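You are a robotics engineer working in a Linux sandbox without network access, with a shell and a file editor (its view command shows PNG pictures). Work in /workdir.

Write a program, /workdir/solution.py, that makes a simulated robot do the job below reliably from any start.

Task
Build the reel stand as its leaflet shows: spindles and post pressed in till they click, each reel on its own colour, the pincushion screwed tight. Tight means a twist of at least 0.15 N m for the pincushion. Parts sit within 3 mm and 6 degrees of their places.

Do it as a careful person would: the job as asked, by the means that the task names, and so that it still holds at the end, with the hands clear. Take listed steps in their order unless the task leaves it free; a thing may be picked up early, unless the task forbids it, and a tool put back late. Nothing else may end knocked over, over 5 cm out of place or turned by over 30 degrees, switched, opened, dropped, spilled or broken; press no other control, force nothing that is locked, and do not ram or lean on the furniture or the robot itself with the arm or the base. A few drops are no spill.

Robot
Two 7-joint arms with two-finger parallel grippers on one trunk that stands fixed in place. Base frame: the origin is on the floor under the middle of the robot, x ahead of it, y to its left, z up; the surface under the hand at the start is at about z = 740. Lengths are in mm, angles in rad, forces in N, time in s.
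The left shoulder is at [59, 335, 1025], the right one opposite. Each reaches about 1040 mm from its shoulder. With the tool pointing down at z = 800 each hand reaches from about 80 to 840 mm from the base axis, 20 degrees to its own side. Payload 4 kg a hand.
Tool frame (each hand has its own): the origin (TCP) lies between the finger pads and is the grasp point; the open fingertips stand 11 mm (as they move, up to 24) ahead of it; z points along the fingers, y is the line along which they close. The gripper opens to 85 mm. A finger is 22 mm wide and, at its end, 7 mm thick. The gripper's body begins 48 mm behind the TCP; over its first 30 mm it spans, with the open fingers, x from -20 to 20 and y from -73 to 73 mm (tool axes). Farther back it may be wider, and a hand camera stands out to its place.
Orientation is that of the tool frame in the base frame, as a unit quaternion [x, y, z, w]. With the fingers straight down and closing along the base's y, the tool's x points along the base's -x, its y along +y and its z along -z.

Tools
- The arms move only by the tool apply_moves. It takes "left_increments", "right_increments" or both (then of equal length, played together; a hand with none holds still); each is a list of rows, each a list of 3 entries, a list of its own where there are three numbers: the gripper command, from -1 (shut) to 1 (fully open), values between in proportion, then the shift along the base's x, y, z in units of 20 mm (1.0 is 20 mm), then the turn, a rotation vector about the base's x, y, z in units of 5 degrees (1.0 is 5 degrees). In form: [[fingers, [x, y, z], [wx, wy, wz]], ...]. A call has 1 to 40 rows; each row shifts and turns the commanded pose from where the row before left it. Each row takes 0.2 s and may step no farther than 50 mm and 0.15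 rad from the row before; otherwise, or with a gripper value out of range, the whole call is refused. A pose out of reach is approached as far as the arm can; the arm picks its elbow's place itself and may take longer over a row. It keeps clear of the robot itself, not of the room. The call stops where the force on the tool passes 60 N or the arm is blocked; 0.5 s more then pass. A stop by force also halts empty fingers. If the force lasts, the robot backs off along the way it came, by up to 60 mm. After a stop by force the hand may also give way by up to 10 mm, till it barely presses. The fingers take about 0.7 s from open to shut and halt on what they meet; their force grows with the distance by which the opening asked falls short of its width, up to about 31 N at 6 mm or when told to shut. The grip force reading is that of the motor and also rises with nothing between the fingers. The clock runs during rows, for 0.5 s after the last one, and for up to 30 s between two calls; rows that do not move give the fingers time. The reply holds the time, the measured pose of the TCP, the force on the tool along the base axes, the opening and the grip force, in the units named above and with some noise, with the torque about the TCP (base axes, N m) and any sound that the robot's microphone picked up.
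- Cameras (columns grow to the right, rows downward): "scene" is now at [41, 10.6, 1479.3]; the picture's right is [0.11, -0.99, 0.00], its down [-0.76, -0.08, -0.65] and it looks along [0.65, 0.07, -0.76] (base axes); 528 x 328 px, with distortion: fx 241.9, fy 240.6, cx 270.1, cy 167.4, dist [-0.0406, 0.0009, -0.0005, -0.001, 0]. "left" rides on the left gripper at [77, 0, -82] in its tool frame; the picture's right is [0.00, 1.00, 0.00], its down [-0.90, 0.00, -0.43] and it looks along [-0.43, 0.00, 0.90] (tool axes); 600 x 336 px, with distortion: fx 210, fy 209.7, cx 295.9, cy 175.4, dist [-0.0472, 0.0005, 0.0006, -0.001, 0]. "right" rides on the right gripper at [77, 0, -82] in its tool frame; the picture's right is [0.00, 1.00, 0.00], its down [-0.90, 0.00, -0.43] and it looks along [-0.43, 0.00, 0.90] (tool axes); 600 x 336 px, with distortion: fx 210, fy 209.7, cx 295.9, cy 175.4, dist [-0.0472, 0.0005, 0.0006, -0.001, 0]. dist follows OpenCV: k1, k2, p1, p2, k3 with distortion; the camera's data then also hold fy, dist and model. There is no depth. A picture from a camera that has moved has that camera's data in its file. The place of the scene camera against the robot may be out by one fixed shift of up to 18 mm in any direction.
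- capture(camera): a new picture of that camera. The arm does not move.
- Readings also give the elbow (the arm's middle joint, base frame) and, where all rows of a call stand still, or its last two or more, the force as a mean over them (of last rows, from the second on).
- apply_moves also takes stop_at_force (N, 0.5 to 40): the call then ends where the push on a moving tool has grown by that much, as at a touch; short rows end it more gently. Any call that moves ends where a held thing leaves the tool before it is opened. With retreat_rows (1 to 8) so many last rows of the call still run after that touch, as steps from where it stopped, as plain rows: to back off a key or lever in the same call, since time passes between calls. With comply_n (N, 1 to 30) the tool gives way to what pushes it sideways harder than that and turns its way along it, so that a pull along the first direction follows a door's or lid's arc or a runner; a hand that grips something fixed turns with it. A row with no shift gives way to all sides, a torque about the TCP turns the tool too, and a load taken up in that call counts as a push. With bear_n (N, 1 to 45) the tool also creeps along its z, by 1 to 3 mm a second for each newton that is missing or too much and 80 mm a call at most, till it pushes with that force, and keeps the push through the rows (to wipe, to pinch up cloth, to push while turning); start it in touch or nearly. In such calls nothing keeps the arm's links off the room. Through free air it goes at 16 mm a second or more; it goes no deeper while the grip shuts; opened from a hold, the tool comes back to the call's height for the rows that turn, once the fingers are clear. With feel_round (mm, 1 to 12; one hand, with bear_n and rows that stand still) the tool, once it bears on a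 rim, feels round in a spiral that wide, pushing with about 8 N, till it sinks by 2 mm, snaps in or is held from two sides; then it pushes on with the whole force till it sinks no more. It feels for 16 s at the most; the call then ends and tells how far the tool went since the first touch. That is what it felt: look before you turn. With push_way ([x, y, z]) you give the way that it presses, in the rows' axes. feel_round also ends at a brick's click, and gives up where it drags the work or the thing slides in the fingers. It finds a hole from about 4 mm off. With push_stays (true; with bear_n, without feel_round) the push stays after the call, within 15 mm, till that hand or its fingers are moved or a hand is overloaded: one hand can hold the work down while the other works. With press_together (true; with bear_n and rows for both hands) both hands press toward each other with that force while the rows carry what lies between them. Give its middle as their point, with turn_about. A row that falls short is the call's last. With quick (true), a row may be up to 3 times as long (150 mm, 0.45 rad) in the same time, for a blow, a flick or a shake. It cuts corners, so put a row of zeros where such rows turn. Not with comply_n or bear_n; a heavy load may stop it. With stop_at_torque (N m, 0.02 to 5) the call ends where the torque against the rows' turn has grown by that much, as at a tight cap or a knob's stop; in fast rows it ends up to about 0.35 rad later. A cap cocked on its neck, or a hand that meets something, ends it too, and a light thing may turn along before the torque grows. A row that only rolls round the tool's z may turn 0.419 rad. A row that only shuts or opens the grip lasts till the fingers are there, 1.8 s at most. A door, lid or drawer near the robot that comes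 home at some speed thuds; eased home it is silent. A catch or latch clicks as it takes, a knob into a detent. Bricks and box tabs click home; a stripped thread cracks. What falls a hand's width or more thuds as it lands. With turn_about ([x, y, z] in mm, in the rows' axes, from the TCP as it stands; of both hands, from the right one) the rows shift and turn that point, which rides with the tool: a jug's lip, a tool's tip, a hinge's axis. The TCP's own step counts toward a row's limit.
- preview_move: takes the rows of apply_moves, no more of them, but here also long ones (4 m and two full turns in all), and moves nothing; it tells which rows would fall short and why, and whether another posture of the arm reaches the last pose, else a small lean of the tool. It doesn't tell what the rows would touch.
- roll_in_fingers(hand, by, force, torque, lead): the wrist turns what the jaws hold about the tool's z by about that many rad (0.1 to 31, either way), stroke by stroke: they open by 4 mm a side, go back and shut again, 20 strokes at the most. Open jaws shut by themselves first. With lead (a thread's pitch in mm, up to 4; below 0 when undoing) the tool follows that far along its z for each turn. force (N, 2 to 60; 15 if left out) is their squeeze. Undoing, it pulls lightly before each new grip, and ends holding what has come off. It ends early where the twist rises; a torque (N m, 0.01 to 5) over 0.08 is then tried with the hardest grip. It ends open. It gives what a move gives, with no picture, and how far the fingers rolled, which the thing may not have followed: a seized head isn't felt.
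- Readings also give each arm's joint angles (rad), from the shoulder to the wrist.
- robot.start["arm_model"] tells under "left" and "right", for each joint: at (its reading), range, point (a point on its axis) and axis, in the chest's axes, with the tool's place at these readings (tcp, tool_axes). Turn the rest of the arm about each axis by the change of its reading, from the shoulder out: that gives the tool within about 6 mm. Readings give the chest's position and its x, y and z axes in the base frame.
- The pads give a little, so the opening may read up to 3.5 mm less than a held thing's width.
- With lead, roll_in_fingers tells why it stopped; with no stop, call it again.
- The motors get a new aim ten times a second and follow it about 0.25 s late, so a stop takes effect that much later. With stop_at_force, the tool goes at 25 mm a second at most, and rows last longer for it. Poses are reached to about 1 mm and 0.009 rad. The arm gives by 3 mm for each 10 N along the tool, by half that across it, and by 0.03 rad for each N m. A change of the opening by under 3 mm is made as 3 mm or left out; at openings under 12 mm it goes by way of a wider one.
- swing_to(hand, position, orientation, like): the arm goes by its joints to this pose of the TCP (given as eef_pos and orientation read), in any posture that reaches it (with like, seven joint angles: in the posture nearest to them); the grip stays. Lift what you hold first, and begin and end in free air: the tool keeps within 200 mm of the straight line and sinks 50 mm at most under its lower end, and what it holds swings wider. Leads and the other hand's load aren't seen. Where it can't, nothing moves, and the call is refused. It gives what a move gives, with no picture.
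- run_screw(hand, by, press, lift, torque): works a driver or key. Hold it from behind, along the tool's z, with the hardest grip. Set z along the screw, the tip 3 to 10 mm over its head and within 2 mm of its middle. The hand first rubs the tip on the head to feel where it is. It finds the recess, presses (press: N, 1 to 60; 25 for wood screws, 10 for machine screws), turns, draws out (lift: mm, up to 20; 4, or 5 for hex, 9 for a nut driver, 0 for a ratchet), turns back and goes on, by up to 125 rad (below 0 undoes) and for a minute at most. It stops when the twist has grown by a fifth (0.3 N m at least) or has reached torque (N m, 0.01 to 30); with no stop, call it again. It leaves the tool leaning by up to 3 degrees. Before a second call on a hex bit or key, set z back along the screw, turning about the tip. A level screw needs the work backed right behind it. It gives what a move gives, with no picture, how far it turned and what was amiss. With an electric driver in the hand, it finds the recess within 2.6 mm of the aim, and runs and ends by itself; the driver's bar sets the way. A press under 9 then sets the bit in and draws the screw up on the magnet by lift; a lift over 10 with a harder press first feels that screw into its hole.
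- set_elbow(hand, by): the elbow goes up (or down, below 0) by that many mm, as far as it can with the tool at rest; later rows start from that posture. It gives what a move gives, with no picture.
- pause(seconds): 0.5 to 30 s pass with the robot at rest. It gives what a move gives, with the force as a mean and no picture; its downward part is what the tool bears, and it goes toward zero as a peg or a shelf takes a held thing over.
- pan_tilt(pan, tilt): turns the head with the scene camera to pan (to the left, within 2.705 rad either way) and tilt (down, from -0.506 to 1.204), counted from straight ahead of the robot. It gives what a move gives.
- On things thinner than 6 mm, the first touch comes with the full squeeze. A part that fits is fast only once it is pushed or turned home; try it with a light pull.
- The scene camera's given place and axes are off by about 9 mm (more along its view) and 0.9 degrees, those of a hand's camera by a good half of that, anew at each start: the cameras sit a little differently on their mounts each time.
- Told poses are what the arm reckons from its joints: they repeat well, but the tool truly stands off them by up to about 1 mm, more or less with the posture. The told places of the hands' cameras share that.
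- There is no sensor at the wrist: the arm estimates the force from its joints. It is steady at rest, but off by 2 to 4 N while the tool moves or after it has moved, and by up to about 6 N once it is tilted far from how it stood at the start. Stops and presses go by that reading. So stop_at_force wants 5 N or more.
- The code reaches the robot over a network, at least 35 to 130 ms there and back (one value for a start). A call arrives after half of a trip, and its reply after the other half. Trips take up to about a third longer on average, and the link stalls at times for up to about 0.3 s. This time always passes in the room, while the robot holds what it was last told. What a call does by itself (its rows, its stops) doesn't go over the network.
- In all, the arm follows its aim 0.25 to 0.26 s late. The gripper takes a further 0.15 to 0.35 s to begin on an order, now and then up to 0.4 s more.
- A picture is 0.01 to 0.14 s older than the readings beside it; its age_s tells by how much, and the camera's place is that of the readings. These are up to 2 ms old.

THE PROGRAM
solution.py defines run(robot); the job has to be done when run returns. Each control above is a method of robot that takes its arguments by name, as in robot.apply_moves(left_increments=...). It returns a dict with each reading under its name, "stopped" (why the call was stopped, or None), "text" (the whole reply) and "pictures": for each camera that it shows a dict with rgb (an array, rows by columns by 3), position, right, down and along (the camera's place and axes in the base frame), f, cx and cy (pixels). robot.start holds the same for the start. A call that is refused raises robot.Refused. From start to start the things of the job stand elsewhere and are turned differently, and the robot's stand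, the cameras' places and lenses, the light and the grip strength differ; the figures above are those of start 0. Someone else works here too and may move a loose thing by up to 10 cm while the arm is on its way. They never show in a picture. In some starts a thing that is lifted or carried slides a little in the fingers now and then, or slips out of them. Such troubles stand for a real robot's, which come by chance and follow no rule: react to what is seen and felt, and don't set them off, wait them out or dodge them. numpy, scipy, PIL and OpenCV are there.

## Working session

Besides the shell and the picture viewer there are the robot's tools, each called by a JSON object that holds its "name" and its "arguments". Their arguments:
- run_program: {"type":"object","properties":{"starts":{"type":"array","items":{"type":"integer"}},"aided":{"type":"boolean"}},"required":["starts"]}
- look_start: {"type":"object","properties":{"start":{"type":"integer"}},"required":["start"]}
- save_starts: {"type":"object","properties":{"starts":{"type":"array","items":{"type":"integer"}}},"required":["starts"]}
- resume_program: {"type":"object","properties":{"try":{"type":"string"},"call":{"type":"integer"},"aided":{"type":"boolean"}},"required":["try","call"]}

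Start 0 reads:
t: 0.0
left_eef_pos: [478.5, 258.9, 1066.4]
left_orientation: [-0.002, 1.0, 0.0, 0.002]
left_ft_force: [0.0, 0.0, 0.0]
left_torque: [0.0, 0.0, 0.0]
left_gripper_width: 85.0
left_grasp_force: 0.1
left_joint angles: [-0.14, 0.305, -0.424, 1.457, 0.126, 1.403, 2.848]
left_elbow: [181.9, 352.9, 1426.9]
right_eef_pos: [517.5, -165.5, 1006.5]
right_orientation: [0.0, 1.0, 0.0, 0.001]
right_ft_force: [0.0, 0.0, 0.0]
right_torque: [0.0, 0.0, 0.0]
right_gripper_width: 85.0
right_grasp_force: 0.1
right_joint angles: [-0.093, 0.557, -0.738, 1.382, 0.374, 1.344, 2.489]
right_elbow: [277.1, -357.0, 1383.9]
chest position: [-0.0, 0.1, 1024.8]
chest axes: [[1.0, -0.0002, 0.0], [0.0002, 1.0, 0.0], [0.0, 0.0, 1.0]]
head pan, tilt: [0.11, 0.862]
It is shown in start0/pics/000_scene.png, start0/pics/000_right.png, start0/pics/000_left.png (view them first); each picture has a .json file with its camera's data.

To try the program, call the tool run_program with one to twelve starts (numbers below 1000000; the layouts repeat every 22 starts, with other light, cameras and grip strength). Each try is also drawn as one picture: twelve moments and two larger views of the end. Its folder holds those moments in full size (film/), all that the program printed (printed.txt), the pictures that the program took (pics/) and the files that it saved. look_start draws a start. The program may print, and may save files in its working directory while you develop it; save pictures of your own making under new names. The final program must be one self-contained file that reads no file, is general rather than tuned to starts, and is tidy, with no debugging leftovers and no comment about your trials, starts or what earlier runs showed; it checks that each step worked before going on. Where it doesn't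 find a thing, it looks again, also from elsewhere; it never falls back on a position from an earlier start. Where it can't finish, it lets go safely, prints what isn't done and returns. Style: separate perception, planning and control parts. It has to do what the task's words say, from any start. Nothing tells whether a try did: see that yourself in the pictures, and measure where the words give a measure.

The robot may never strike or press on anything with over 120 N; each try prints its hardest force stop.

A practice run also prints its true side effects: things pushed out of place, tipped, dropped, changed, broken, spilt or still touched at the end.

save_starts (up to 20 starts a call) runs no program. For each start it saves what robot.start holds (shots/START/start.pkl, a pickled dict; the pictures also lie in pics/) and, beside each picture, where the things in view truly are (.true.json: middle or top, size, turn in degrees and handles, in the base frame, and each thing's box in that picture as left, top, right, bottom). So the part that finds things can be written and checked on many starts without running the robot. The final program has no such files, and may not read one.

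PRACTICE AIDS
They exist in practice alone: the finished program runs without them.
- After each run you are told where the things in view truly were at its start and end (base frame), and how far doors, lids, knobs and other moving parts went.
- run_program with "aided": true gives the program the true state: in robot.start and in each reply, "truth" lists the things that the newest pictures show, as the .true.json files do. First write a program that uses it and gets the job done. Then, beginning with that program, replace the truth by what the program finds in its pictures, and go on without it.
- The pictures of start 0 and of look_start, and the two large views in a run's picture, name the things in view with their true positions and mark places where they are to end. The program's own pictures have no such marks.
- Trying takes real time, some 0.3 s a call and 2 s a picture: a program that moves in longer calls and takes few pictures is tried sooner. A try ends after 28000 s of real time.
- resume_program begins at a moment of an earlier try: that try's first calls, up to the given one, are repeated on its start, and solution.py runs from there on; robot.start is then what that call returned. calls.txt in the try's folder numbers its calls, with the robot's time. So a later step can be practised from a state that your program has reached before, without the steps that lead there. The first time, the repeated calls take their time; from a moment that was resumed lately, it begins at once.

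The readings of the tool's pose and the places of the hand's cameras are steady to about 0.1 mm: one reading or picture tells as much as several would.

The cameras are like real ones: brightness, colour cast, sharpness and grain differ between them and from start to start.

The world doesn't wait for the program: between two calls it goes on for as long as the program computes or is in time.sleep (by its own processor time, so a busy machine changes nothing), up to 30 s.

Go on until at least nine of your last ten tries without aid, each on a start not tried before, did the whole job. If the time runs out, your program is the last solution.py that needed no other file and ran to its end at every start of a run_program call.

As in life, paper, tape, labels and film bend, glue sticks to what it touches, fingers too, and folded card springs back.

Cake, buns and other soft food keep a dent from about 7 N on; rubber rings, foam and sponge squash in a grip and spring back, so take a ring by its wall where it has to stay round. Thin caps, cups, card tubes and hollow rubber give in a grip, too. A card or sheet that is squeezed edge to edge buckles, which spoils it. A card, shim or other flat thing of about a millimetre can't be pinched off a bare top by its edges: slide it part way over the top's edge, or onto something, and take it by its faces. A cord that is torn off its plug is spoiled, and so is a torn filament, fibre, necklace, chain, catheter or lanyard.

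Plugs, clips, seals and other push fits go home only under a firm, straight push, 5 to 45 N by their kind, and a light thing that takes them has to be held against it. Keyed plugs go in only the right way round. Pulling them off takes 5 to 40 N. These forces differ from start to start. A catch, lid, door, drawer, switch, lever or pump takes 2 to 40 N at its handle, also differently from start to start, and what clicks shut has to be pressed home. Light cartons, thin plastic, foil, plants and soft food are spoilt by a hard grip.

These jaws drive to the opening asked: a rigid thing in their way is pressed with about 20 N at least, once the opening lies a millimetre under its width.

```bash
cd /workdir; ls -laR . | head -50; cat start0/pics/*.json; nproc; python3 --version; python3 -c "import cv2, scipy, numpy; print(cv2.__version__, scipy.__version__, numpy.__version__)"
```

```text
.:
total 16
drwxr-xr-x  4 agent agent 4096 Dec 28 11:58 .
drwxr-xr-x 22 root  root  4096 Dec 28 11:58 ..
drwxr-xr-x  2 agent agent 4096 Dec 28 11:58 pics
drwxr-xr-x  3 agent agent 4096 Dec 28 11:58 start0

./pics:
total 8
drwxr-xr-x 2 agent agent 4096 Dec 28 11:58 .
drwxr-xr-x 4 agent agent 4096 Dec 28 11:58 ..

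./start0:
total 12
drwxr-xr-x 3 agent agent 4096 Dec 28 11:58 .
drwxr-xr-x 4 agent agent 4096 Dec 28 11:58 ..
drwxr-xr-x 2 agent agent 4096 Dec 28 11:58 pics

./start0/pics:
total 1056
drwxr-xr-x 2 agent agent   4096 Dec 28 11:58 .
drwxr-xr-x 3 agent agent   4096 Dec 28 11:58 ..
-rw-r--r-- 1 agent agent    269 Jan  1  1970 000_left.json
-rw-r--r-- 1 agent agent 361235 Jan  1  1970 000_left.png
-rw-r--r-- 1 agent agent    272 Jan  1  1970 000_right.json
-rw-r--r-- 1 agent agent 365621 Jan  1  1970 000_right.png
-rw-r--r-- 1 agent agent    273 Jan  1  1970 000_scene.json
-rw-r--r-- 1 agent agent 323997 Jan  1  1970 000_scene.png
{"position": [401.8, 258.9, 1148.1], "right": [-0.0064, 1.0, -0.0], "down": [0.9017, 0.0058, 0.4322], "along": [0.4322, 0.0027, -0.9018], "f": 210.0, "cx": 295.9, "cy": 175.4, "fy": 209.7, "dist": [-0.0472, 0.0005, 0.0006, -0.001, 0], "model": "radial", "age_s": 0.084}{"position": [439.5, -164.6, 1088.3], "right": [-0.0015, 1.0, 0.0005], "down": [0.9025, 0.0011, 0.4307], "along": [0.4307, 0.0011, -0.9025], "f": 210.0, "cx": 295.9, "cy": 175.4, "fy": 209.7, "dist": [-0.0472, 0.0005, 0.0006, -0.001, 0], "model": "radial", "age_s": 0.093}{"position": [41.0, 10.6, 1479.3], "right": [0.1087, -0.9941, 0.0], "down": [-0.7552, -0.0826, -0.6503], "along": [0.6465, 0.0707, -0.7597], "f": 241.9, "cx": 270.1, "cy": 167.4, "fy": 240.6, "dist": [-0.0406, 0.0009, -0.0005, -0.001, 0], "model": "radial", "age_s": 0.079}2
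Python 3.13.15
4.12.0 1.16.1 2.3.5
```

View /workdir/start0/pics/000_scene.png

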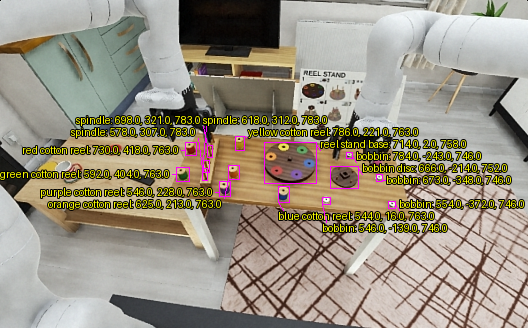

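View /workdir/start0/pics/000_right.png

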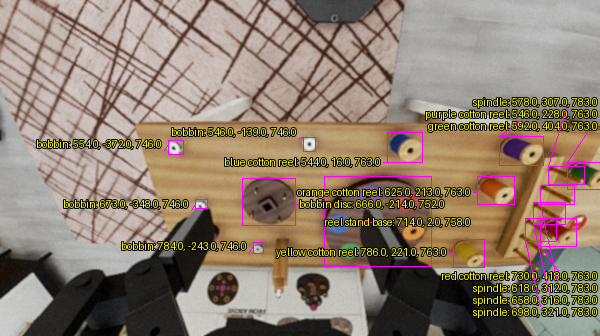

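View /workdir/start0/pics/000_left.png

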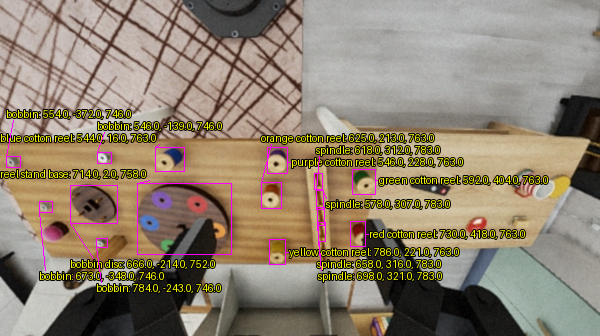

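{"name": "save_starts", "arguments": {"starts": [0,1,2,3,4,5,6,7,8,9,10,11,12,13,14,15,16,17,18,19]}}

```text
shots/0: start.pkl, pics/000_scene.true.json, pics/000_right.true.json, pics/000_left.true.json
shots/1: start.pkl, pics/000_scene.true.json, pics/000_right.true.json, pics/000_left.true.json
shots/2: start.pkl, pics/000_scene.true.json, pics/000_right.true.json, pics/000_left.true.json
shots/3: start.pkl, pics/000_scene.true.json, pics/000_right.true.json, pics/000_left.true.json
shots/4: start.pkl, pics/000_scene.true.json, pics/000_right.true.json, pics/000_left.true.json
shots/5: start.pkl, pics/000_scene.true.json, pics/000_right.true.json, pics/000_left.true.json
shots/6: start.pkl, pics/000_scene.true.json, pics/000_right.true.json, pics/000_left.true.json
shots/7: start.pkl, pics/000_scene.true.json, pics/000_right.true.json, pics/000_left.true.json
shots/8: start.pkl, pics/000_scene.true.json, pics/000_right.true.json, pics/000_left.true.json
shots/9: start.pkl, pics/000_scene.true.json, pics/000_right.true.json, pics/000_left.true.json
shots/10: start.pkl, pics/000_scene.true.json, pics/000_right.true.json, pics/000_left.true.json
shots/11: start.pkl, pics/000_scene.true.json, pics/000_right.true.json, pics/000_left.true.json
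shots/12: start.pkl, pics/000_scene.true.json, pics/000_right.true.json, pics/000_left.true.json
shots/13: start.pkl, pics/000_scene.true.json, pics/000_right.true.json, pics/000_left.true.json
shots/14: start.pkl, pics/000_scene.true.json, pics/000_right.true.json, pics/000_left.true.json
shots/15: start.pkl, pics/000_scene.true.json, pics/000_right.true.json, pics/000_left.true.json
shots/16: start.pkl, pics/000_scene.true.json, pics/000_right.true.json, pics/000_left.true.json
shots/17: start.pkl, pics/000_scene.true.json, pics/000_right.true.json, pics/000_left.true.json
shots/18: start.pkl, pics/000_scene.true.json, pics/000_right.true.json, pics/000_left.true.json
shots/19: start.pkl, pics/000_scene.true.json, pics/000_right.true.json, pics/000_left.true.json
```

```bash
cd /workdir; ls -R shots/0; cat shots/0/pics/000_scene.true.json; echo; cat shots/0/pics/000_left.true.json; echo;  cat shots/0/pics/000_right.true.json; python3 -c "
import pickle
s=pickle.load(open('shots/0/start.pkl','rb'))
for k,v in s.items():
    if k=='pictures':
        for c,p in v.items(): print(c,{a:(b if a!='rgb' else b.shape) for a,b in p.items()})
    else: print(k,repr(v))
"
```

```text
shots/0:
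pics
start.pkl

shots/0/pics:
000_left.json
000_left.png
000_left.true.json
000_right.json
000_right.png
000_right.true.json
000_scene.json
000_scene.png
000_scene.true.json
{"time_s": 0.0, "things": [{"name": "reel stand base", "centre": [714.0, 2.0, 758.0], "size": [210.0, 210.0, 37.0], "yaw": -97.0, "tilt": 0, "foot_top_z": [740.0, 777.0], "box": [264, 142, 316, 183]}, {"name": "red cotton reel", "centre": [730.0, 418.0, 763.0], "size": [36.0, 36.0, 46.0], "yaw": 61.0, "tilt": 0, "foot_top_z": [740.0, 786.0], "box": [185, 142, 196, 155]}, {"name": "orange cotton reel", "centre": [625.0, 213.0, 763.0], "size": [36.0, 36.0, 46.0], "yaw": -164.0, "tilt": 0, "foot_top_z": [740.0, 786.0], "box": [228, 165, 239, 179]}, {"name": "yellow cotton reel", "centre": [786.0, 221.0, 763.0], "size": [36.0, 36.0, 46.0], "yaw": 83.0, "tilt": 0, "foot_top_z": [740.0, 786.0], "box": [235, 136, 244, 150]}, {"name": "green cotton reel", "centre": [592.0, 404.0, 763.0], "size": [36.0, 36.0, 46.0], "yaw": 150.0, "tilt": 0, "foot_top_z": [740.0, 786.0], "box": [176, 167, 189, 181]}, {"name": "blue cotton reel", "centre": [544.0, 16.0, 763.0], "size": [36.0, 36.0, 46.0], "yaw": -12.0, "tilt": 0, "foot_top_z": [740.0, 786.0], "box": [278, 186, 289, 202]}, {"name": "purple cotton reel", "centre": [546.0, 228.0, 763.0], "size": [36.0, 36.0, 46.0], "yaw": 125.0, "tilt": 0, "foot_top_z": [740.0, 786.0], "box": [219, 181, 230, 196]}, {"name": "bobbin disc", "centre": [666.0, -214.0, 752.0], "size": [104.0, 104.0, 24.0], "yaw": 122.0, "tilt": 0, "foot_top_z": [740.0, 763.0], "box": [330, 166, 358, 188]}, {"name": "bobbin", "centre": [673.0, -348.0, 746.0], "size": [21.0, 21.0, 12.0], "yaw": -139.0, "tilt": 0, "foot_top_z": [740.0, 751.0], "box": [376, 174, 382, 181]}, {"name": "bobbin", "centre": [546.0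, -139.0, 746.0], "size": [21.0, 21.0, 12.0], "yaw": 64.0, "tilt": 0, "foot_top_z": [740.0, 751.0], "box": [322, 197, 330, 204]}, {"name": "bobbin", "centre": [784.0, -243.0, 746.0], "size": [21.0, 21.0, 12.0], "yaw": -34.0, "tilt": 0, "foot_top_z": [740.0, 751.0], "box": [346, 152, 352, 158]}, {"name": "bobbin", "centre": [554.0, -372.0, 746.0], "size": [21.0, 21.0, 12.0], "yaw": -103.0, "tilt": 0, "foot_top_z": [740.0, 751.0], "box": [388, 201, 395, 208]}, {"name": "spindle", "centre": [578.0, 307.0, 783.0], "size": [8.0, 8.0, 75.0], "yaw": -83.0, "tilt": 0, "foot_top_z": [746.0, 821.0], "box": [202, 168, 207, 180]}, {"name": "spindle", "centre": [618.0, 312.0, 783.0], "size": [8.0, 8.0, 75.0], "yaw": -83.0, "tilt": 0, "foot_top_z": [746.0, 821.0], "box": [203, 160, 209, 172]}, {"name": "spindle", "centre": [658.0, 316.0, 783.0], "size": [8.0, 8.0, 75.0], "yaw": -83.0, "tilt": 0, "foot_top_z": [746.0, 821.0]}, {"name": "spindle", "centre": [698.0, 321.0, 783.0], "size": [8.0, 8.0, 75.0], "yaw": -83.0, "tilt": 0, "foot_top_z": [746.0, 821.0], "box": [207, 145, 212, 157]}]}
{"time_s": 0.0, "things": [{"name": "reel stand base", "centre": [714.0, 2.0, 758.0], "size": [210.0, 210.0, 37.0], "yaw": -97.0, "tilt": 0, "foot_top_z": [740.0, 777.0], "box": [137, 183, 231, 254]}, {"name": "red cotton reel", "centre": [730.0, 418.0, 763.0], "size": [36.0, 36.0, 46.0], "yaw": 61.0, "tilt": 0, "foot_top_z": [740.0, 786.0], "box": [350, 221, 365, 246]}, {"name": "orange cotton reel", "centre": [625.0, 213.0, 763.0], "size": [36.0, 36.0, 46.0], "yaw": -164.0, "tilt": 0, "foot_top_z": [740.0, 786.0], "box": [261, 182, 281, 208]}, {"name": "yellow cotton reel", "centre": [786.0, 221.0, 763.0], "size": [36.0, 36.0, 46.0], "yaw": 83.0, "tilt": 0, "foot_top_z": [740.0, 786.0], "box": [269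, 239, 285, 264]}, {"name": "green cotton reel", "centre": [592.0, 404.0, 763.0], "size": [36.0, 36.0, 46.0], "yaw": 150.0, "tilt": 0, "foot_top_z": [740.0, 786.0], "box": [352, 169, 375, 194]}, {"name": "blue cotton reel", "centre": [544.0, 16.0, 763.0], "size": [36.0, 36.0, 46.0], "yaw": -12.0, "tilt": 0, "foot_top_z": [740.0, 786.0], "box": [155, 147, 184, 171]}, {"name": "purple cotton reel", "centre": [546.0, 228.0, 763.0], "size": [36.0, 36.0, 46.0], "yaw": 125.0, "tilt": 0, "foot_top_z": [740.0, 786.0], "box": [267, 147, 287, 173]}, {"name": "bobbin disc", "centre": [666.0, -214.0, 752.0], "size": [104.0, 104.0, 24.0], "yaw": 122.0, "tilt": 0, "foot_top_z": [740.0, 763.0], "box": [70, 185, 117, 223]}, {"name": "bobbin", "centre": [673.0, -348.0, 746.0], "size": [21.0, 21.0, 12.0], "yaw": -139.0, "tilt": 0, "foot_top_z": [740.0, 751.0], "box": [39, 201, 52, 212]}, {"name": "bobbin", "centre": [546.0, -139.0, 746.0], "size": [21.0, 21.0, 12.0], "yaw": 64.0, "tilt": 0, "foot_top_z": [740.0, 751.0], "box": [97, 152, 111, 163]}, {"name": "bobbin", "centre": [784.0, -243.0, 746.0], "size": [21.0, 21.0, 12.0], "yaw": -34.0, "tilt": 0, "foot_top_z": [740.0, 751.0], "box": [96, 238, 107, 247]}, {"name": "bobbin", "centre": [554.0, -372.0, 746.0], "size": [21.0, 21.0, 12.0], "yaw": -103.0, "tilt": 0, "foot_top_z": [740.0, 751.0], "box": [6, 156, 20, 167]}, {"name": "spindle", "centre": [578.0, 307.0, 783.0], "size": [8.0, 8.0, 75.0], "yaw": -83.0, "tilt": 0, "foot_top_z": [746.0, 821.0], "box": [314, 173, 322, 189]}, {"name": "spindle", "centre": [618.0, 312.0, 783.0], "size": [8.0, 8.0, 75.0], "yaw": -83.0, "tilt": 0, "foot_top_z": [746.0, 821.0], "box": [316, 190, 323, 209]}, {"name": "spindle", "centre": [658.0, 316.0, 783.0], "size": [8.0, 8.0, 75.0], "yaw": -83.0, "tilt":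 0, "foot_top_z": [746.0, 821.0], "box": [317, 207, 324, 225]}, {"name": "spindle", "centre": [698.0, 321.0, 783.0], "size": [8.0, 8.0, 75.0], "yaw": -83.0, "tilt": 0, "foot_top_z": [746.0, 821.0], "box": [318, 222, 325, 241]}]}
{"time_s": 0.0, "things": [{"name": "reel stand base", "centre": [714.0, 2.0, 758.0], "size": [210.0, 210.0, 37.0], "yaw": -97.0, "tilt": 0, "foot_top_z": [740.0, 777.0], "box": [324, 176, 431, 266]}, {"name": "red cotton reel", "centre": [730.0, 418.0, 763.0], "size": [36.0, 36.0, 46.0], "yaw": 61.0, "tilt": 0, "foot_top_z": [740.0, 786.0], "box": [540, 218, 576, 246]}, {"name": "orange cotton reel", "centre": [625.0, 213.0, 763.0], "size": [36.0, 36.0, 46.0], "yaw": -164.0, "tilt": 0, "foot_top_z": [740.0, 786.0], "box": [477, 176, 514, 204]}, {"name": "yellow cotton reel", "centre": [786.0, 221.0, 763.0], "size": [36.0, 36.0, 46.0], "yaw": 83.0, "tilt": 0, "foot_top_z": [740.0, 786.0], "box": [453, 239, 484, 267]}, {"name": "green cotton reel", "centre": [592.0, 404.0, 763.0], "size": [36.0, 36.0, 46.0], "yaw": 150.0, "tilt": 0, "foot_top_z": [740.0, 786.0], "box": [567, 162, 607, 189]}, {"name": "blue cotton reel", "centre": [544.0, 16.0, 763.0], "size": [36.0, 36.0, 46.0], "yaw": -12.0, "tilt": 0, "foot_top_z": [740.0, 786.0], "box": [387, 132, 422, 162]}, {"name": "purple cotton reel", "centre": [546.0, 228.0, 763.0], "size": [36.0, 36.0, 46.0], "yaw": 125.0, "tilt": 0, "foot_top_z": [740.0, 786.0], "box": [499, 136, 543, 165]}, {"name": "bobbin disc", "centre": [666.0, -214.0, 752.0], "size": [104.0, 104.0, 24.0], "yaw": 122.0, "tilt": 0, "foot_top_z": [740.0, 763.0], "box": [242, 178, 295, 225]}, {"name": "bobbin", "centre": [673.0, -348.0, 746.0], "size": [21.0, 21.0, 12.0], "yaw": -139.0, "tilt": 0, "foot_top_z": [740.0, 751.0], "box":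 [195, 199, 207, 208]}, {"name": "bobbin", "centre": [546.0, -139.0, 746.0], "size": [21.0, 21.0, 12.0], "yaw": 64.0, "tilt": 0, "foot_top_z": [740.0, 751.0], "box": [303, 137, 315, 151]}, {"name": "bobbin", "centre": [784.0, -243.0, 746.0], "size": [21.0, 21.0, 12.0], "yaw": -34.0, "tilt": 0, "foot_top_z": [740.0, 751.0], "box": [253, 242, 263, 253]}, {"name": "bobbin", "centre": [554.0, -372.0, 746.0], "size": [21.0, 21.0, 12.0], "yaw": -103.0, "tilt": 0, "foot_top_z": [740.0, 751.0], "box": [168, 140, 183, 154]}, {"name": "spindle", "centre": [578.0, 307.0, 783.0], "size": [8.0, 8.0, 75.0], "yaw": -83.0, "tilt": 0, "foot_top_z": [746.0, 821.0], "box": [548, 166, 584, 184]}, {"name": "spindle", "centre": [618.0, 312.0, 783.0], "size": [8.0, 8.0, 75.0], "yaw": -83.0, "tilt": 0, "foot_top_z": [746.0, 821.0], "box": [540, 185, 574, 204]}, {"name": "spindle", "centre": [658.0, 316.0, 783.0], "size": [8.0, 8.0, 75.0], "yaw": -83.0, "tilt": 0, "foot_top_z": [746.0, 821.0], "box": [533, 202, 565, 224]}, {"name": "spindle", "centre": [698.0, 321.0, 783.0], "size": [8.0, 8.0, 75.0], "yaw": -83.0, "tilt": 0, "foot_top_z": [746.0, 821.0], "box": [525, 218, 556, 241]}]}stopped None
text 't: 0.0\nleft_eef_pos: [478.5, 258.9, 1066.4]\nleft_orientation: [-0.002, 1.0, 0.0, 0.002]\nleft_ft_force: [0.0, 0.0, 0.0]\nleft_torque: [0.0, 0.0, 0.0]\nleft_gripper_width: 85.0\nleft_grasp_force: 0.1\nleft_joint angles: [-0.14, 0.305, -0.424, 1.457, 0.126, 1.403, 2.848]\nleft_elbow: [181.9, 352.9, 1426.9]\nright_eef_pos: [517.5, -165.5, 1006.5]\nright_orientation: [0.0, 1.0, 0.0, 0.001]\nright_ft_force: [0.0, 0.0, 0.0]\nright_torque: [0.0, 0.0, 0.0]\nright_gripper_width: 85.0\nright_grasp_force: 0.1\nright_joint angles: [-0.093, 0.557, -0.738, 1.382, 0.374, 1.344, 2.489]\nright_elbow: [277.1, -357.0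, 1383.9]\nchest position: [-0.0, 0.1, 1024.8]\nchest axes: [[1.0, -0.0002, 0.0], [0.0002, 1.0, 0.0], [0.0, 0.0, 1.0]]\nhead pan, tilt: [0.11, 0.862]'
t 0.0
left_eef_pos [478.5, 258.9, 1066.4]
left_orientation [-0.002, 1.0, 0.0, 0.002]
left_ft_force [0.0, 0.0, 0.0]
left_torque [0.0, 0.0, 0.0]
left_gripper_width 85.0
left_grasp_force 0.1
left_joint angles [-0.14, 0.305, -0.424, 1.457, 0.126, 1.403, 2.848]
left_elbow [181.9, 352.9, 1426.9]
right_eef_pos [517.5, -165.5, 1006.5]
right_orientation [0.0, 1.0, 0.0, 0.001]
right_ft_force [0.0, 0.0, 0.0]
right_torque [0.0, 0.0, 0.0]
right_gripper_width 85.0
right_grasp_force 0.1
right_joint angles [-0.093, 0.557, -0.738, 1.382, 0.374, 1.344, 2.489]
right_elbow [277.1, -357.0, 1383.9]
chest position [-0.0, 0.1, 1024.8]
chest axes [[1.0, -0.0002, 0.0], [0.0002, 1.0, 0.0], [0.0, 0.0, 1.0]]
head pan, tilt [0.11, 0.862]
scene {'position': array([  41. ,   10.6, 1479.3]), 'right': array([ 0.1087, -0.9941,  0.    ]), 'down': array([-0.7552, -0.0826, -0.6503]), 'along': array([ 0.6465,  0.0707, -0.7597]), 'f': 241.9, 'cx': 270.1, 'cy': 167.4, 'fy': 240.6, 'dist': array([-0.0406,  0.0009, -0.0005, -0.001 ,  0.    ]), 'model': 'radial', 'age_s': 0.079, 'rgb': (328, 528, 3)}
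right {'position': array([ 439.5, -164.6, 1088.3]), 'right': array([-1.5e-03,  1.0e+00,  5.0e-04]), 'down': array([0.9025, 0.0011, 0.4307]), 'along': array([ 0.4307,  0.0011, -0.9025]), 'f': 210.0, 'cx': 295.9, 'cy': 175.4, 'fy': 209.7, 'dist': array([-0.0472,  0.0005,  0.0006, -0.001 ,  0.    ]), 'model': 'radial', 'age_s': 0.093, 'rgb': (336, 600, 3)}
left {'position': array([ 401.8,  258.9, 1148.1]), 'right': array([-0.0064,  1.    , -0.    ]), 'down': array([0.9017, 0.0058, 0.4322]), 'along': array([ 0.4322,  0.0027, -0.9018]), 'f': 210.0, 'cx': 295.9, 'cy': 175.4, 'fy': 209.7, 'dist': array([-0.0472,  0.0005,  0.0006, -0.001 ,  0.    ]), 'model': 'radial', 'age_s': 0.084, 'rgb': (336, 600, 3)}
arm_model {'left': {'at': [-0.13998, 0.30561, -0.42377, 1.457, 0.12654, 1.40324, 2.8489], 'range': [[-3.05433, 3.05433], [-2.19911, 2.19911], [-3.05433, 3.05433], [0.03491, 2.53073], [-3.05433, 3.05433], [-2.04204, 2.04204], [-3.05433, 3.05433]], 'point': [[60.0, 330.0, -128.4], [59.3, 335.3, 0.0], [121.1, 350.5, 200.6], [182.1, 353.2, 402.0], [377.6, 288.9, 368.6], [477.8, 259.1, 351.2], [478.2, 259.0, 183.8]], 'axis': [[0.0, 0.0, -1.0], [-0.1396, 0.9902, 0.0], [0.298, 0.042, 0.9536], [0.2611, 0.9573, -0.1238], [0.9461, -0.2792, -0.1642], [0.2832, 0.9591, 0.0007], [0.0027, 0.0, -1.0]], 'slides': [False, False, False, False, False, False, False], 'tcp': [478.6, 259.0, 41.7], 'tool_axes': [[-1.0, -0.0055, -0.0027], [-0.0055, 1.0, -0.0001], [0.0027, 0.0, -1.0]]}, 'right': {'at': [-0.09198, 0.55693, -0.7381, 1.3816, 0.37385, 1.34303, 2.48866], 'range': [[-3.05433, 3.05433], [-2.19911, 2.19911], [-3.05433, 3.05433], [0.03491, 2.53073], [-3.05433, 3.05433], [-2.04204, 2.04204], [-3.05433, 3.05433]], 'point': [[60.0, -330.0, -128.4], [59.5, -335.4, 0.0], [169.6, -351.9, 178.6], [277.2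, -357.1, 359.5], [435.3, -228.6, 314.9], [517.1, -165.7, 291.2], [517.2, -165.5, 123.7]], 'axis': [[0.0, 0.0, 1.0], [0.0918, 0.9958, 0.0], [-0.5263, 0.0485, -0.8489], [-0.5009, 0.7891, 0.3556], [-0.7738, -0.5923, 0.2244], [-0.6079, 0.794, -0.0003], [-0.0012, -0.0006, 1.0]], 'slides': [False, False, False, False, False, False, False], 'tcp': [517.4, -165.4, -18.3], 'tool_axes': [[-1.0, -0.0004, -0.0012], [-0.0004, 1.0, 0.0006], [0.0012, 0.0006, -1.0]]}}
```

{"name": "save_starts", "arguments": {"starts": [20,21,22,23]}}

```text
shots/20: start.pkl, pics/000_scene.true.json, pics/000_right.true.json, pics/000_left.true.json
shots/21: start.pkl, pics/000_scene.true.json, pics/000_right.true.json, pics/000_left.true.json
shots/22: start.pkl, pics/000_scene.true.json, pics/000_right.true.json, pics/000_left.true.json
shots/23: start.pkl, pics/000_scene.true.json, pics/000_right.true.json, pics/000_left.true.json
```

```bash
cd /workdir; mkdir -p v; python3 -c "
import cv2,numpy as np
for j in range(4):
    ims=[cv2.imread(f'shots/{i}/pics/000_scene.png') for i in range(j*6,j*6+6)]
    ims=[cv2.resize(i,None,fx=1.5,fy=1.5,interpolation=cv2.INTER_CUBIC) for i in ims]
    print([i.shape for i in ims])
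    cv2.imwrite(f'v/sc{j}.png',np.vstack([np.hstack(ims[k*2:k*2+2]) for k in range(3)]))
i=cv2.imread('shots/0/pics/000_scene.png')
cv2.imwrite('v/a.png',cv2.resize(i[40:240,150:420],None,fx=5,fy=5,interpolation=cv2.INTER_CUBIC))
"
```

```text
[(492, 792, 3), (492, 792, 3), (492, 792, 3), (492, 792, 3), (492, 792, 3), (492, 792, 3)]
[(492, 792, 3), (492, 792, 3), (492, 792, 3), (492, 792, 3), (492, 792, 3), (492, 792, 3)]
[(492, 792, 3), (492, 792, 3), (492, 792, 3), (492, 792, 3), (492, 792, 3), (492, 792, 3)]
[(492, 792, 3), (492, 792, 3), (492, 792, 3), (492, 792, 3), (492, 792, 3), (492, 792, 3)]
```

View /workdir/v/a.png

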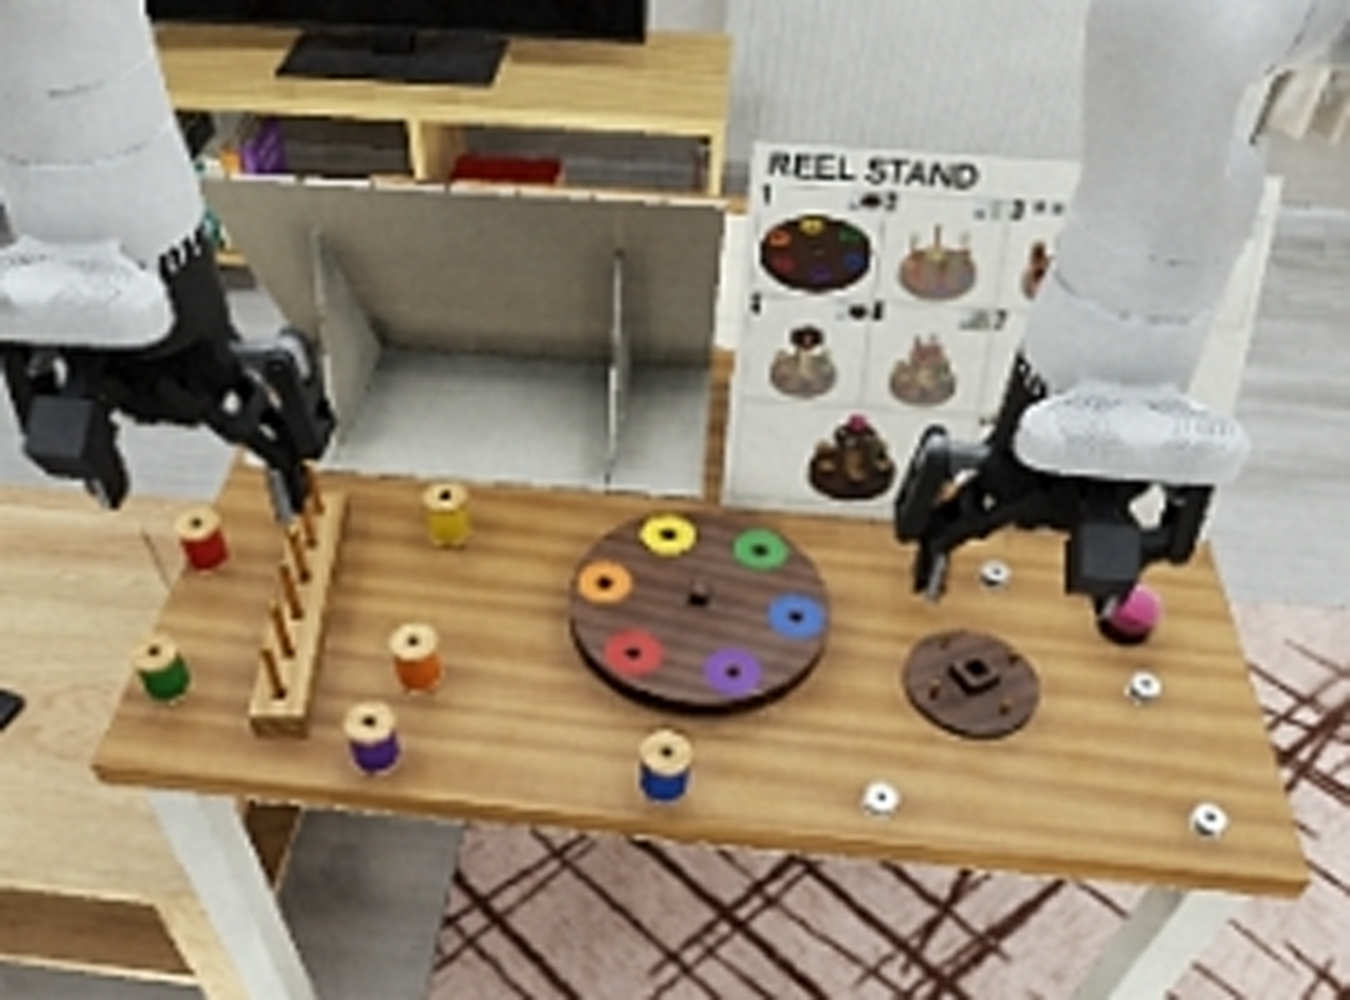

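View /workdir/v/sc0.png

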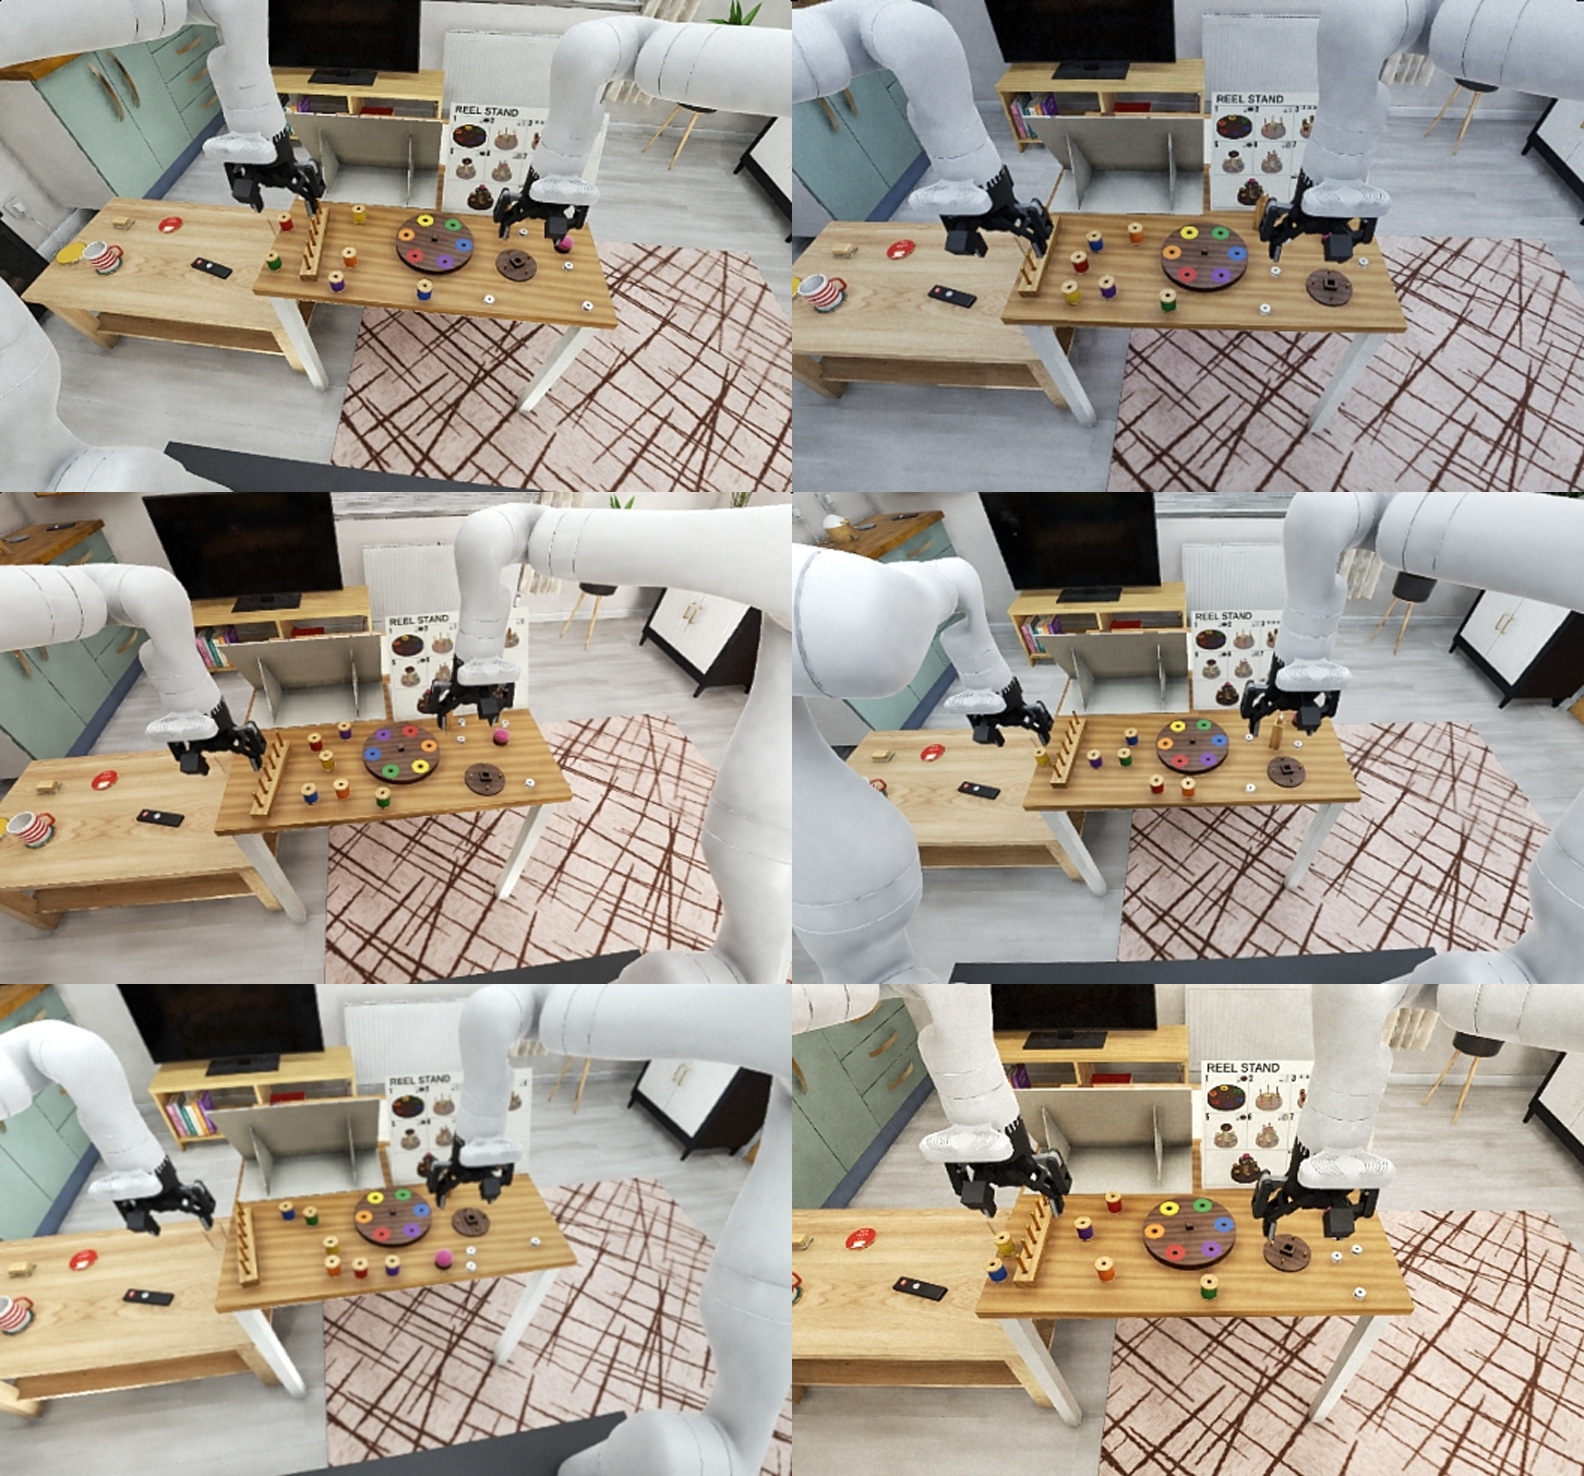

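```bash
cd /workdir; python3 -c "
import json,pickle
for i in range(24):
    T={}
    for c in ['scene','left','right']:
        for t in json.load(open(f'shots/{i}/pics/000_{c}.true.json'))['things']:
            T[(t['name'],tuple(t['centre']))]=t
    s=pickle.load(open(f'shots/{i}/start.pkl','rb'))
    print('==',i,s['left_eef_pos'],s['right_eef_pos'],s['head pan, tilt'],s['chest position'],[ (round(s['pictures'][c]['f']),s['pictures'][c]['rgb'].shape[:2]) for c in ['scene','left','right']])
    print('  ','; '.join(f\"{k[0].replace(' cotton reel','')} {int(k[1][0])},{int(k[1][1])}\"+(f\" y{t['yaw']:.0f}\" if k[0] not in ('bobbin',) and 'cotton' not in k[0] and k[0]!='spindle' else '') for k,t in sorted(T.items())))
    if i<8:
      for k,t in T.items():
        if not any(x in k[0] for x in ['reel','bobbin','spindle']): print('    ',t)
"
```

```text
== 0 [478.5, 258.9, 1066.4] [517.5, -165.5, 1006.5] [0.11, 0.862] [-0.0, 0.1, 1024.8] [(242, (328, 528)), (210, (336, 600)), (210, (336, 600))]
   blue 544,16; bobbin 546,-139; bobbin 554,-372; bobbin 673,-348; bobbin 784,-243; bobbin disc 666,-214 y122; green 592,404; orange 625,213; purple 546,228; red 730,418; reel stand base 714,2 y-97; spindle 578,307; spindle 618,312; spindle 658,316; spindle 698,321; yellow 786,221
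== 1 [456.8, 294.9, 1032.8] [435.7, -147.2, 1059.6] [0.038, 0.836] [-0.0, -0.2, 1024.8] [(273, (328, 528)), (210, (336, 600)), (210, (336, 600))]
   blue 727,267; bobbin 552,-134; bobbin 659,-168; bobbin 692,-382; bobbin 763,-205; bobbin disc 618,-287 y83; green 556,76; orange 757,171; purple 589,212; red 659,289; reel stand base 700,0 y-90; spindle 595,391; spindle 635,392; spindle 675,393; spindle 715,394; yellow 572,290
== 2 [481.6, 251.3, 998.8] [512.7, -179.9, 1030.9] [-0.127, 0.82] [-0.0, -0.1, 1024.8] [(242, (328, 528)), (210, (336, 600)), (210, (336, 600))]
   blue 582,163; bobbin 562,-388; bobbin 736,-247; bobbin 787,-391; bobbin 808,-266; bobbin disc 592,-278 y-97; green 549,-13; orange 586,85; purple 793,78; red 755,160; reel stand base 704,-73 y94; spindle 557,278; spindle 596,272; spindle 636,267; spindle 676,262; yellow 686,125
== 3 [513.1, 341.8, 990.3] [434.1, -151.3, 1087.0] [-0.017, 0.848] [0.0, 0.1, 1024.9] [(230, (328, 528)), (210, (336, 600)), (210, (336, 600))]
   blue 727,175; bobbin 549,-150; bobbin 699,-309; bobbin 730,-169; bobbin 761,-261; bobbin disc 603,-255 y-83; green 650,185; orange 544,12; purple 647,267; red 556,93; reel stand base 706,-1 y-87; spindle 590,352; spindle 630,350; spindle 670,349; spindle 710,347; yellow 660,419
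== 4 [543.7, 312.5, 984.0] [504.6, -201.7, 1012.9] [-0.171, 0.871] [0.1, -0.2, 1024.7] [(248, (328, 528)), (210, (336, 600)), (210, (336, 600))]
   blue 775,181; bobbin 535,-261; bobbin 581,-275; bobbin 585,-449; bobbin 815,-397; bobbin disc 681,-303 y-173; green 745,117; orange 574,67; purple 554,-71; red 558,4; reel stand base 728,-97 y-90; spindle 585,264; spindle 624,271; spindle 664,277; spindle 703,284; yellow 634,68
== 5 [486.7, 241.4, 1057.6] [438.1, -139.0, 1061.9] [-0.003, 0.834] [0.1, -0.1, 1024.8] [(290, (328, 528)), (210, (336, 600)), (210, (336, 600))]
   blue 600,412; bobbin 549,-332; bobbin 645,-305; bobbin 663,-354; bobbin 712,-314; bobbin disc 660,-200 y-117; green 555,-25; orange 601,186; purple 716,248; red 799,191; reel stand base 719,14 y-83; spindle 595,350; spindle 635,350; spindle 675,350; spindle 715,350; yellow 672,413
== 6 [528.2, 498.1, 994.3] [374.3, -39.1, 1051.1] [0.164, 0.843] [-0.0, -0.1, 1024.8] [(256, (328, 528)), (210, (336, 600)), (210, (336, 600))]
   blue 759,304; bobbin 554,-260; bobbin 618,-225; bobbin 805,-75; bobbin 814,-231; bobbin disc 609,-108 y-94; green 640,281; orange 542,371; purple 762,379; red 639,367; reel stand base 691,108 y-13; spindle 590,442; spindle 630,441; spindle 670,440; spindle 710,439; yellow 795,497
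== 7 [517.5, 388.0, 1035.8] [526.6, -132.5, 992.1] [0.012, 0.827] [-0.1, -0.1, 1024.8] [(286, (328, 528)), (210, (336, 600)), (210, (336, 600))]
   blue 626,208; bobbin 564,43; bobbin 643,-391; bobbin 729,-309; bobbin 814,-370; bobbin disc 606,-230 y-114; green 658,281; orange 799,275; purple 777,179; red 646,138; reel stand base 704,-12 y-91; spindle 572,368; spindle 612,368; spindle 652,367; spindle 692,367; yellow 563,125
== 8 [504.8, 373.1, 1066.9] [454.6, -69.6, 1077.3] [0.066, 0.852] [-0.1, -0.0, 1024.7] [(268, (328, 528)), (210, (336, 600)), (210, (336, 600))]
   blue 657,244; bobbin 605,-320; bobbin 680,-332; bobbin 725,-169; bobbin 762,-349; bobbin disc 611,-208 y-173; green 728,205; orange 593,293; purple 802,236; red 528,105; reel stand base 704,-10 y-83; spindle 605,356; spindle 645,356; spindle 685,356; spindle 725,355; yellow 719,283
== 9 [437.6, 424.7, 1061.8] [374.4, -37.1, 1012.6] [0.01, 0.838] [0.3, 0.1, 1024.9] [(275, (328, 528)), (210, (336, 600)), (210, (336, 600))]
   blue 660,408; bobbin 517,-18; bobbin 648,-134; bobbin 702,-286; bobbin 718,-351; bobbin disc 597,-234 y-165; green 732,434; orange 570,411; purple 740,241; red 610,202; reel stand base 694,39 y175; spindle 604,340; spindle 644,339; spindle 684,338; spindle 724,337; yellow 608,268
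== 10 [464.7, 281.3, 1057.0] [519.1, -160.6, 986.8] [0.136, 0.859] [0.1, 0.0, 1024.7] [(286, (328, 528)), (210, (336, 600)), (210, (336, 600))]
   blue 592,117; bobbin 639,-370; bobbin 710,-249; bobbin 716,-353; bobbin 777,-396; bobbin disc 622,-287 y178; green 709,124; orange 539,296; purple 776,112; red 568,412; reel stand base 638,-46 y-86; spindle 601,346; spindle 641,345; spindle 681,344; spindle 721,343; yellow 778,262
== 11 [499.1, 380.8, 1025.7] [536.0, -89.1, 1005.7] [0.155, 0.843] [0.1, -0.1, 1024.8] [(273, (328, 528)), (210, (336, 600)), (210, (336, 600))]
   blue 794,513; bobbin 588,-56; bobbin 632,-54; bobbin 778,-172; bobbin 822,-161; bobbin disc 634,-214 y92; green 568,148; orange 533,356; purple 702,276; red 723,371; reel stand base 717,83 y180; spindle 595,450; spindle 635,450; spindle 675,450; spindle 715,450; yellow 601,249
== 12 [501.4, 300.1, 1060.4] [437.4, -140.8, 1078.4] [-0.035, 0.834] [0.0, 0.0, 1024.8] [(228, (328, 528)), (210, (336, 600)), (210, (336, 600))]
   blue 593,169; bobbin 550,-266; bobbin 569,-351; bobbin 683,-417; bobbin 816,-327; bobbin disc 679,-274 y-22; green 622,236; orange 559,4; purple 738,115; red 637,88; reel stand base 713,-68 y-95; spindle 595,300; spindle 635,300; spindle 675,300; spindle 715,300; yellow 763,370
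== 13 [481.7, 400.0, 1029.2] [376.4, -12.4, 1050.1] [0.155, 0.88] [0.1, -0.3, 1025.0] [(280, (328, 528)), (210, (336, 600)), (210, (336, 600))]
   blue 666,291; bobbin 576,-325; bobbin 678,-106; bobbin 692,-54; bobbin 766,-186; bobbin disc 606,-228 y-69; green 709,231; orange 582,-88; purple 803,242; red 587,291; reel stand base 701,84 y-89; spindle 557,444; spindle 597,439; spindle 636,435; spindle 676,430; yellow 734,307
== 14 [504.5, 373.0, 1019.6] [451.6, -85.4, 1052.1] [0.003, 0.833] [0.0, -0.1, 1024.8] [(242, (328, 528)), (210, (336, 600)), (210, (336, 600))]
   blue 733,408; bobbin 597,-163; bobbin 647,-407; bobbin 839,-398; bobbin disc 634,-254 y94; green 655,199; orange 712,198; purple 628,285; red 580,187; reel stand base 684,26 y174; spindle 595,350; spindle 635,350; spindle 675,350; spindle 715,350; spindle 755,350; yellow 718,286
== 15 [485.2, 244.3, 1051.3] [510.1, -188.4, 999.3] [0.133, 0.866] [0.0, -0.0, 1024.9] [(221, (328, 528)), (210, (336, 600)), (210, (336, 600))]
   blue 728,199; bobbin 644,-352; bobbin 711,-392; bobbin 720,-339; bobbin 795,-335; bobbin disc 677,-224 y-163; green 597,160; orange 521,18; purple 793,187; red 775,260; reel stand base 687,-16 y-94; spindle 577,321; spindle 617,321; spindle 657,320; spindle 697,320; yellow 591,404
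== 16 [532.3, 332.4, 1010.8] [451.4, -86.2, 1077.7] [0.059, 0.852] [-0.2, 0.1, 1024.9] [(227, (328, 528)), (210, (336, 600)), (210, (336, 600))]
   blue 566,187; bobbin 558,-206; bobbin 697,-424; bobbin 762,-354; bobbin 771,-423; bobbin disc 660,-313 y-117; green 633,183; orange 555,-54; purple 772,128; red 775,215; reel stand base 711,-46 y-87; spindle 586,338; spindle 626,332; spindle 665,325; spindle 705,319; yellow 639,112
== 17 [520.4, 393.8, 1021.7] [522.9, -147.4, 1028.8] [0.108, 0.894] [-0.1, -0.1, 1024.8] [(256, (328, 528)), (210, (336, 600)), (210, (336, 600))]
   blue 643,289; bobbin 688,-268; bobbin 724,-360; bobbin 748,-291; bobbin 803,-299; bobbin disc 567,-249 y127; green 743,420; orange 778,236; purple 708,159; red 608,175; reel stand base 689,-23 y172; spindle 602,362; spindle 642,362; spindle 682,363; spindle 722,363; yellow 530,191
== 18 [368.4, 688.7, 986.9] [427.8, -169.1, 1073.0] [-0.023, 0.848] [0.0, -0.1, 1024.9] [(272, (328, 528)), (210, (336, 600)), (210, (336, 600))]
   blue 754,220; bobbin 559,-400; bobbin 606,-360; bobbin 704,-376; bobbin disc 655,-246 y-111; green 788,138; orange 553,135; purple 729,297; red 697,138; reel stand base 627,-54 y91; spindle 556,373; spindle 596,376; spindle 636,379; spindle 676,381; spindle 716,384; yellow 554,280
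== 19 [490.9, 232.3, 1026.3] [430.6, -160.7, 1085.0] [-0.131, 0.813] [-0.1, -0.1, 1024.9] [(230, (328, 528)), (210, (336, 600)), (210, (336, 600))]
   blue 784,311; bobbin 554,-281; bobbin 668,-272; bobbin 746,-259; bobbin 791,-354; bobbin disc 568,-377 y111; green 699,136; orange 602,74; purple 571,-65; red 578,318; reel stand base 729,-118 y-93; spindle 573,243; spindle 613,244; spindle 653,246; spindle 693,247; yellow 697,28
== 20 [481.7, 250.9, 1067.8] [455.0, -71.4, 1069.5] [0.009, 0.857] [0.0, -0.0, 1024.6] [(282, (328, 528)), (210, (336, 600)), (210, (336, 600))]
   blue 650,312; bobbin 566,-140; bobbin 617,-151; bobbin 626,-336; bobbin 738,-353; bobbin disc 721,-270 y87; green 568,61; orange 562,204; purple 580,280; red 747,271; reel stand base 719,61 y-85; spindle 595,400; spindle 635,400; spindle 675,400; spindle 715,400; yellow 803,461
== 21 [530.9, 333.0, 1013.1] [521.1, -154.3, 1039.3] [-0.021, 0.836] [-0.1, 0.0, 1024.7] [(253, (328, 528)), (210, (336, 600)), (210, (336, 600))]
   blue 622,190; bobbin 547,-122; bobbin 594,-451; bobbin 611,-354; bobbin 695,-466; bobbin disc 653,-260 y-95; green 715,138; orange 548,-62; purple 782,148; red 806,360; reel stand base 704,-13 y-89; spindle 595,300; spindle 635,300; spindle 675,300; spindle 715,300; yellow 766,224
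== 22 [568.0, 412.6, 1002.9] [372.8, -49.5, 1061.1] [-0.009, 0.833] [-0.2, 0.1, 1024.8] [(222, (328, 528)), (210, (336, 600)), (210, (336, 600))]
   blue 544,16; bobbin 546,-139; bobbin 554,-372; bobbin 673,-348; bobbin 784,-243; bobbin disc 666,-214 y122; green 592,404; orange 625,213; purple 546,228; red 730,418; reel stand base 714,2 y-97; spindle 578,307; spindle 618,312; spindle 658,316; spindle 697,321; yellow 786,221
== 23 [521.6, 348.7, 1011.0] [528.0, -129.9, 1015.9] [0.225, 0.922] [-0.0, -0.1, 1024.8] [(285, (328, 528)), (210, (336, 600)), (210, (336, 600))]
   blue 727,267; bobbin 552,-134; bobbin 659,-168; bobbin 692,-382; bobbin 763,-205; bobbin disc 618,-287 y83; green 556,76; orange 757,171; purple 589,212; red 659,289; reel stand base 700,0 y-90; spindle 595,391; spindle 635,392; spindle 675,393; spindle 715,394; yellow 572,290
```

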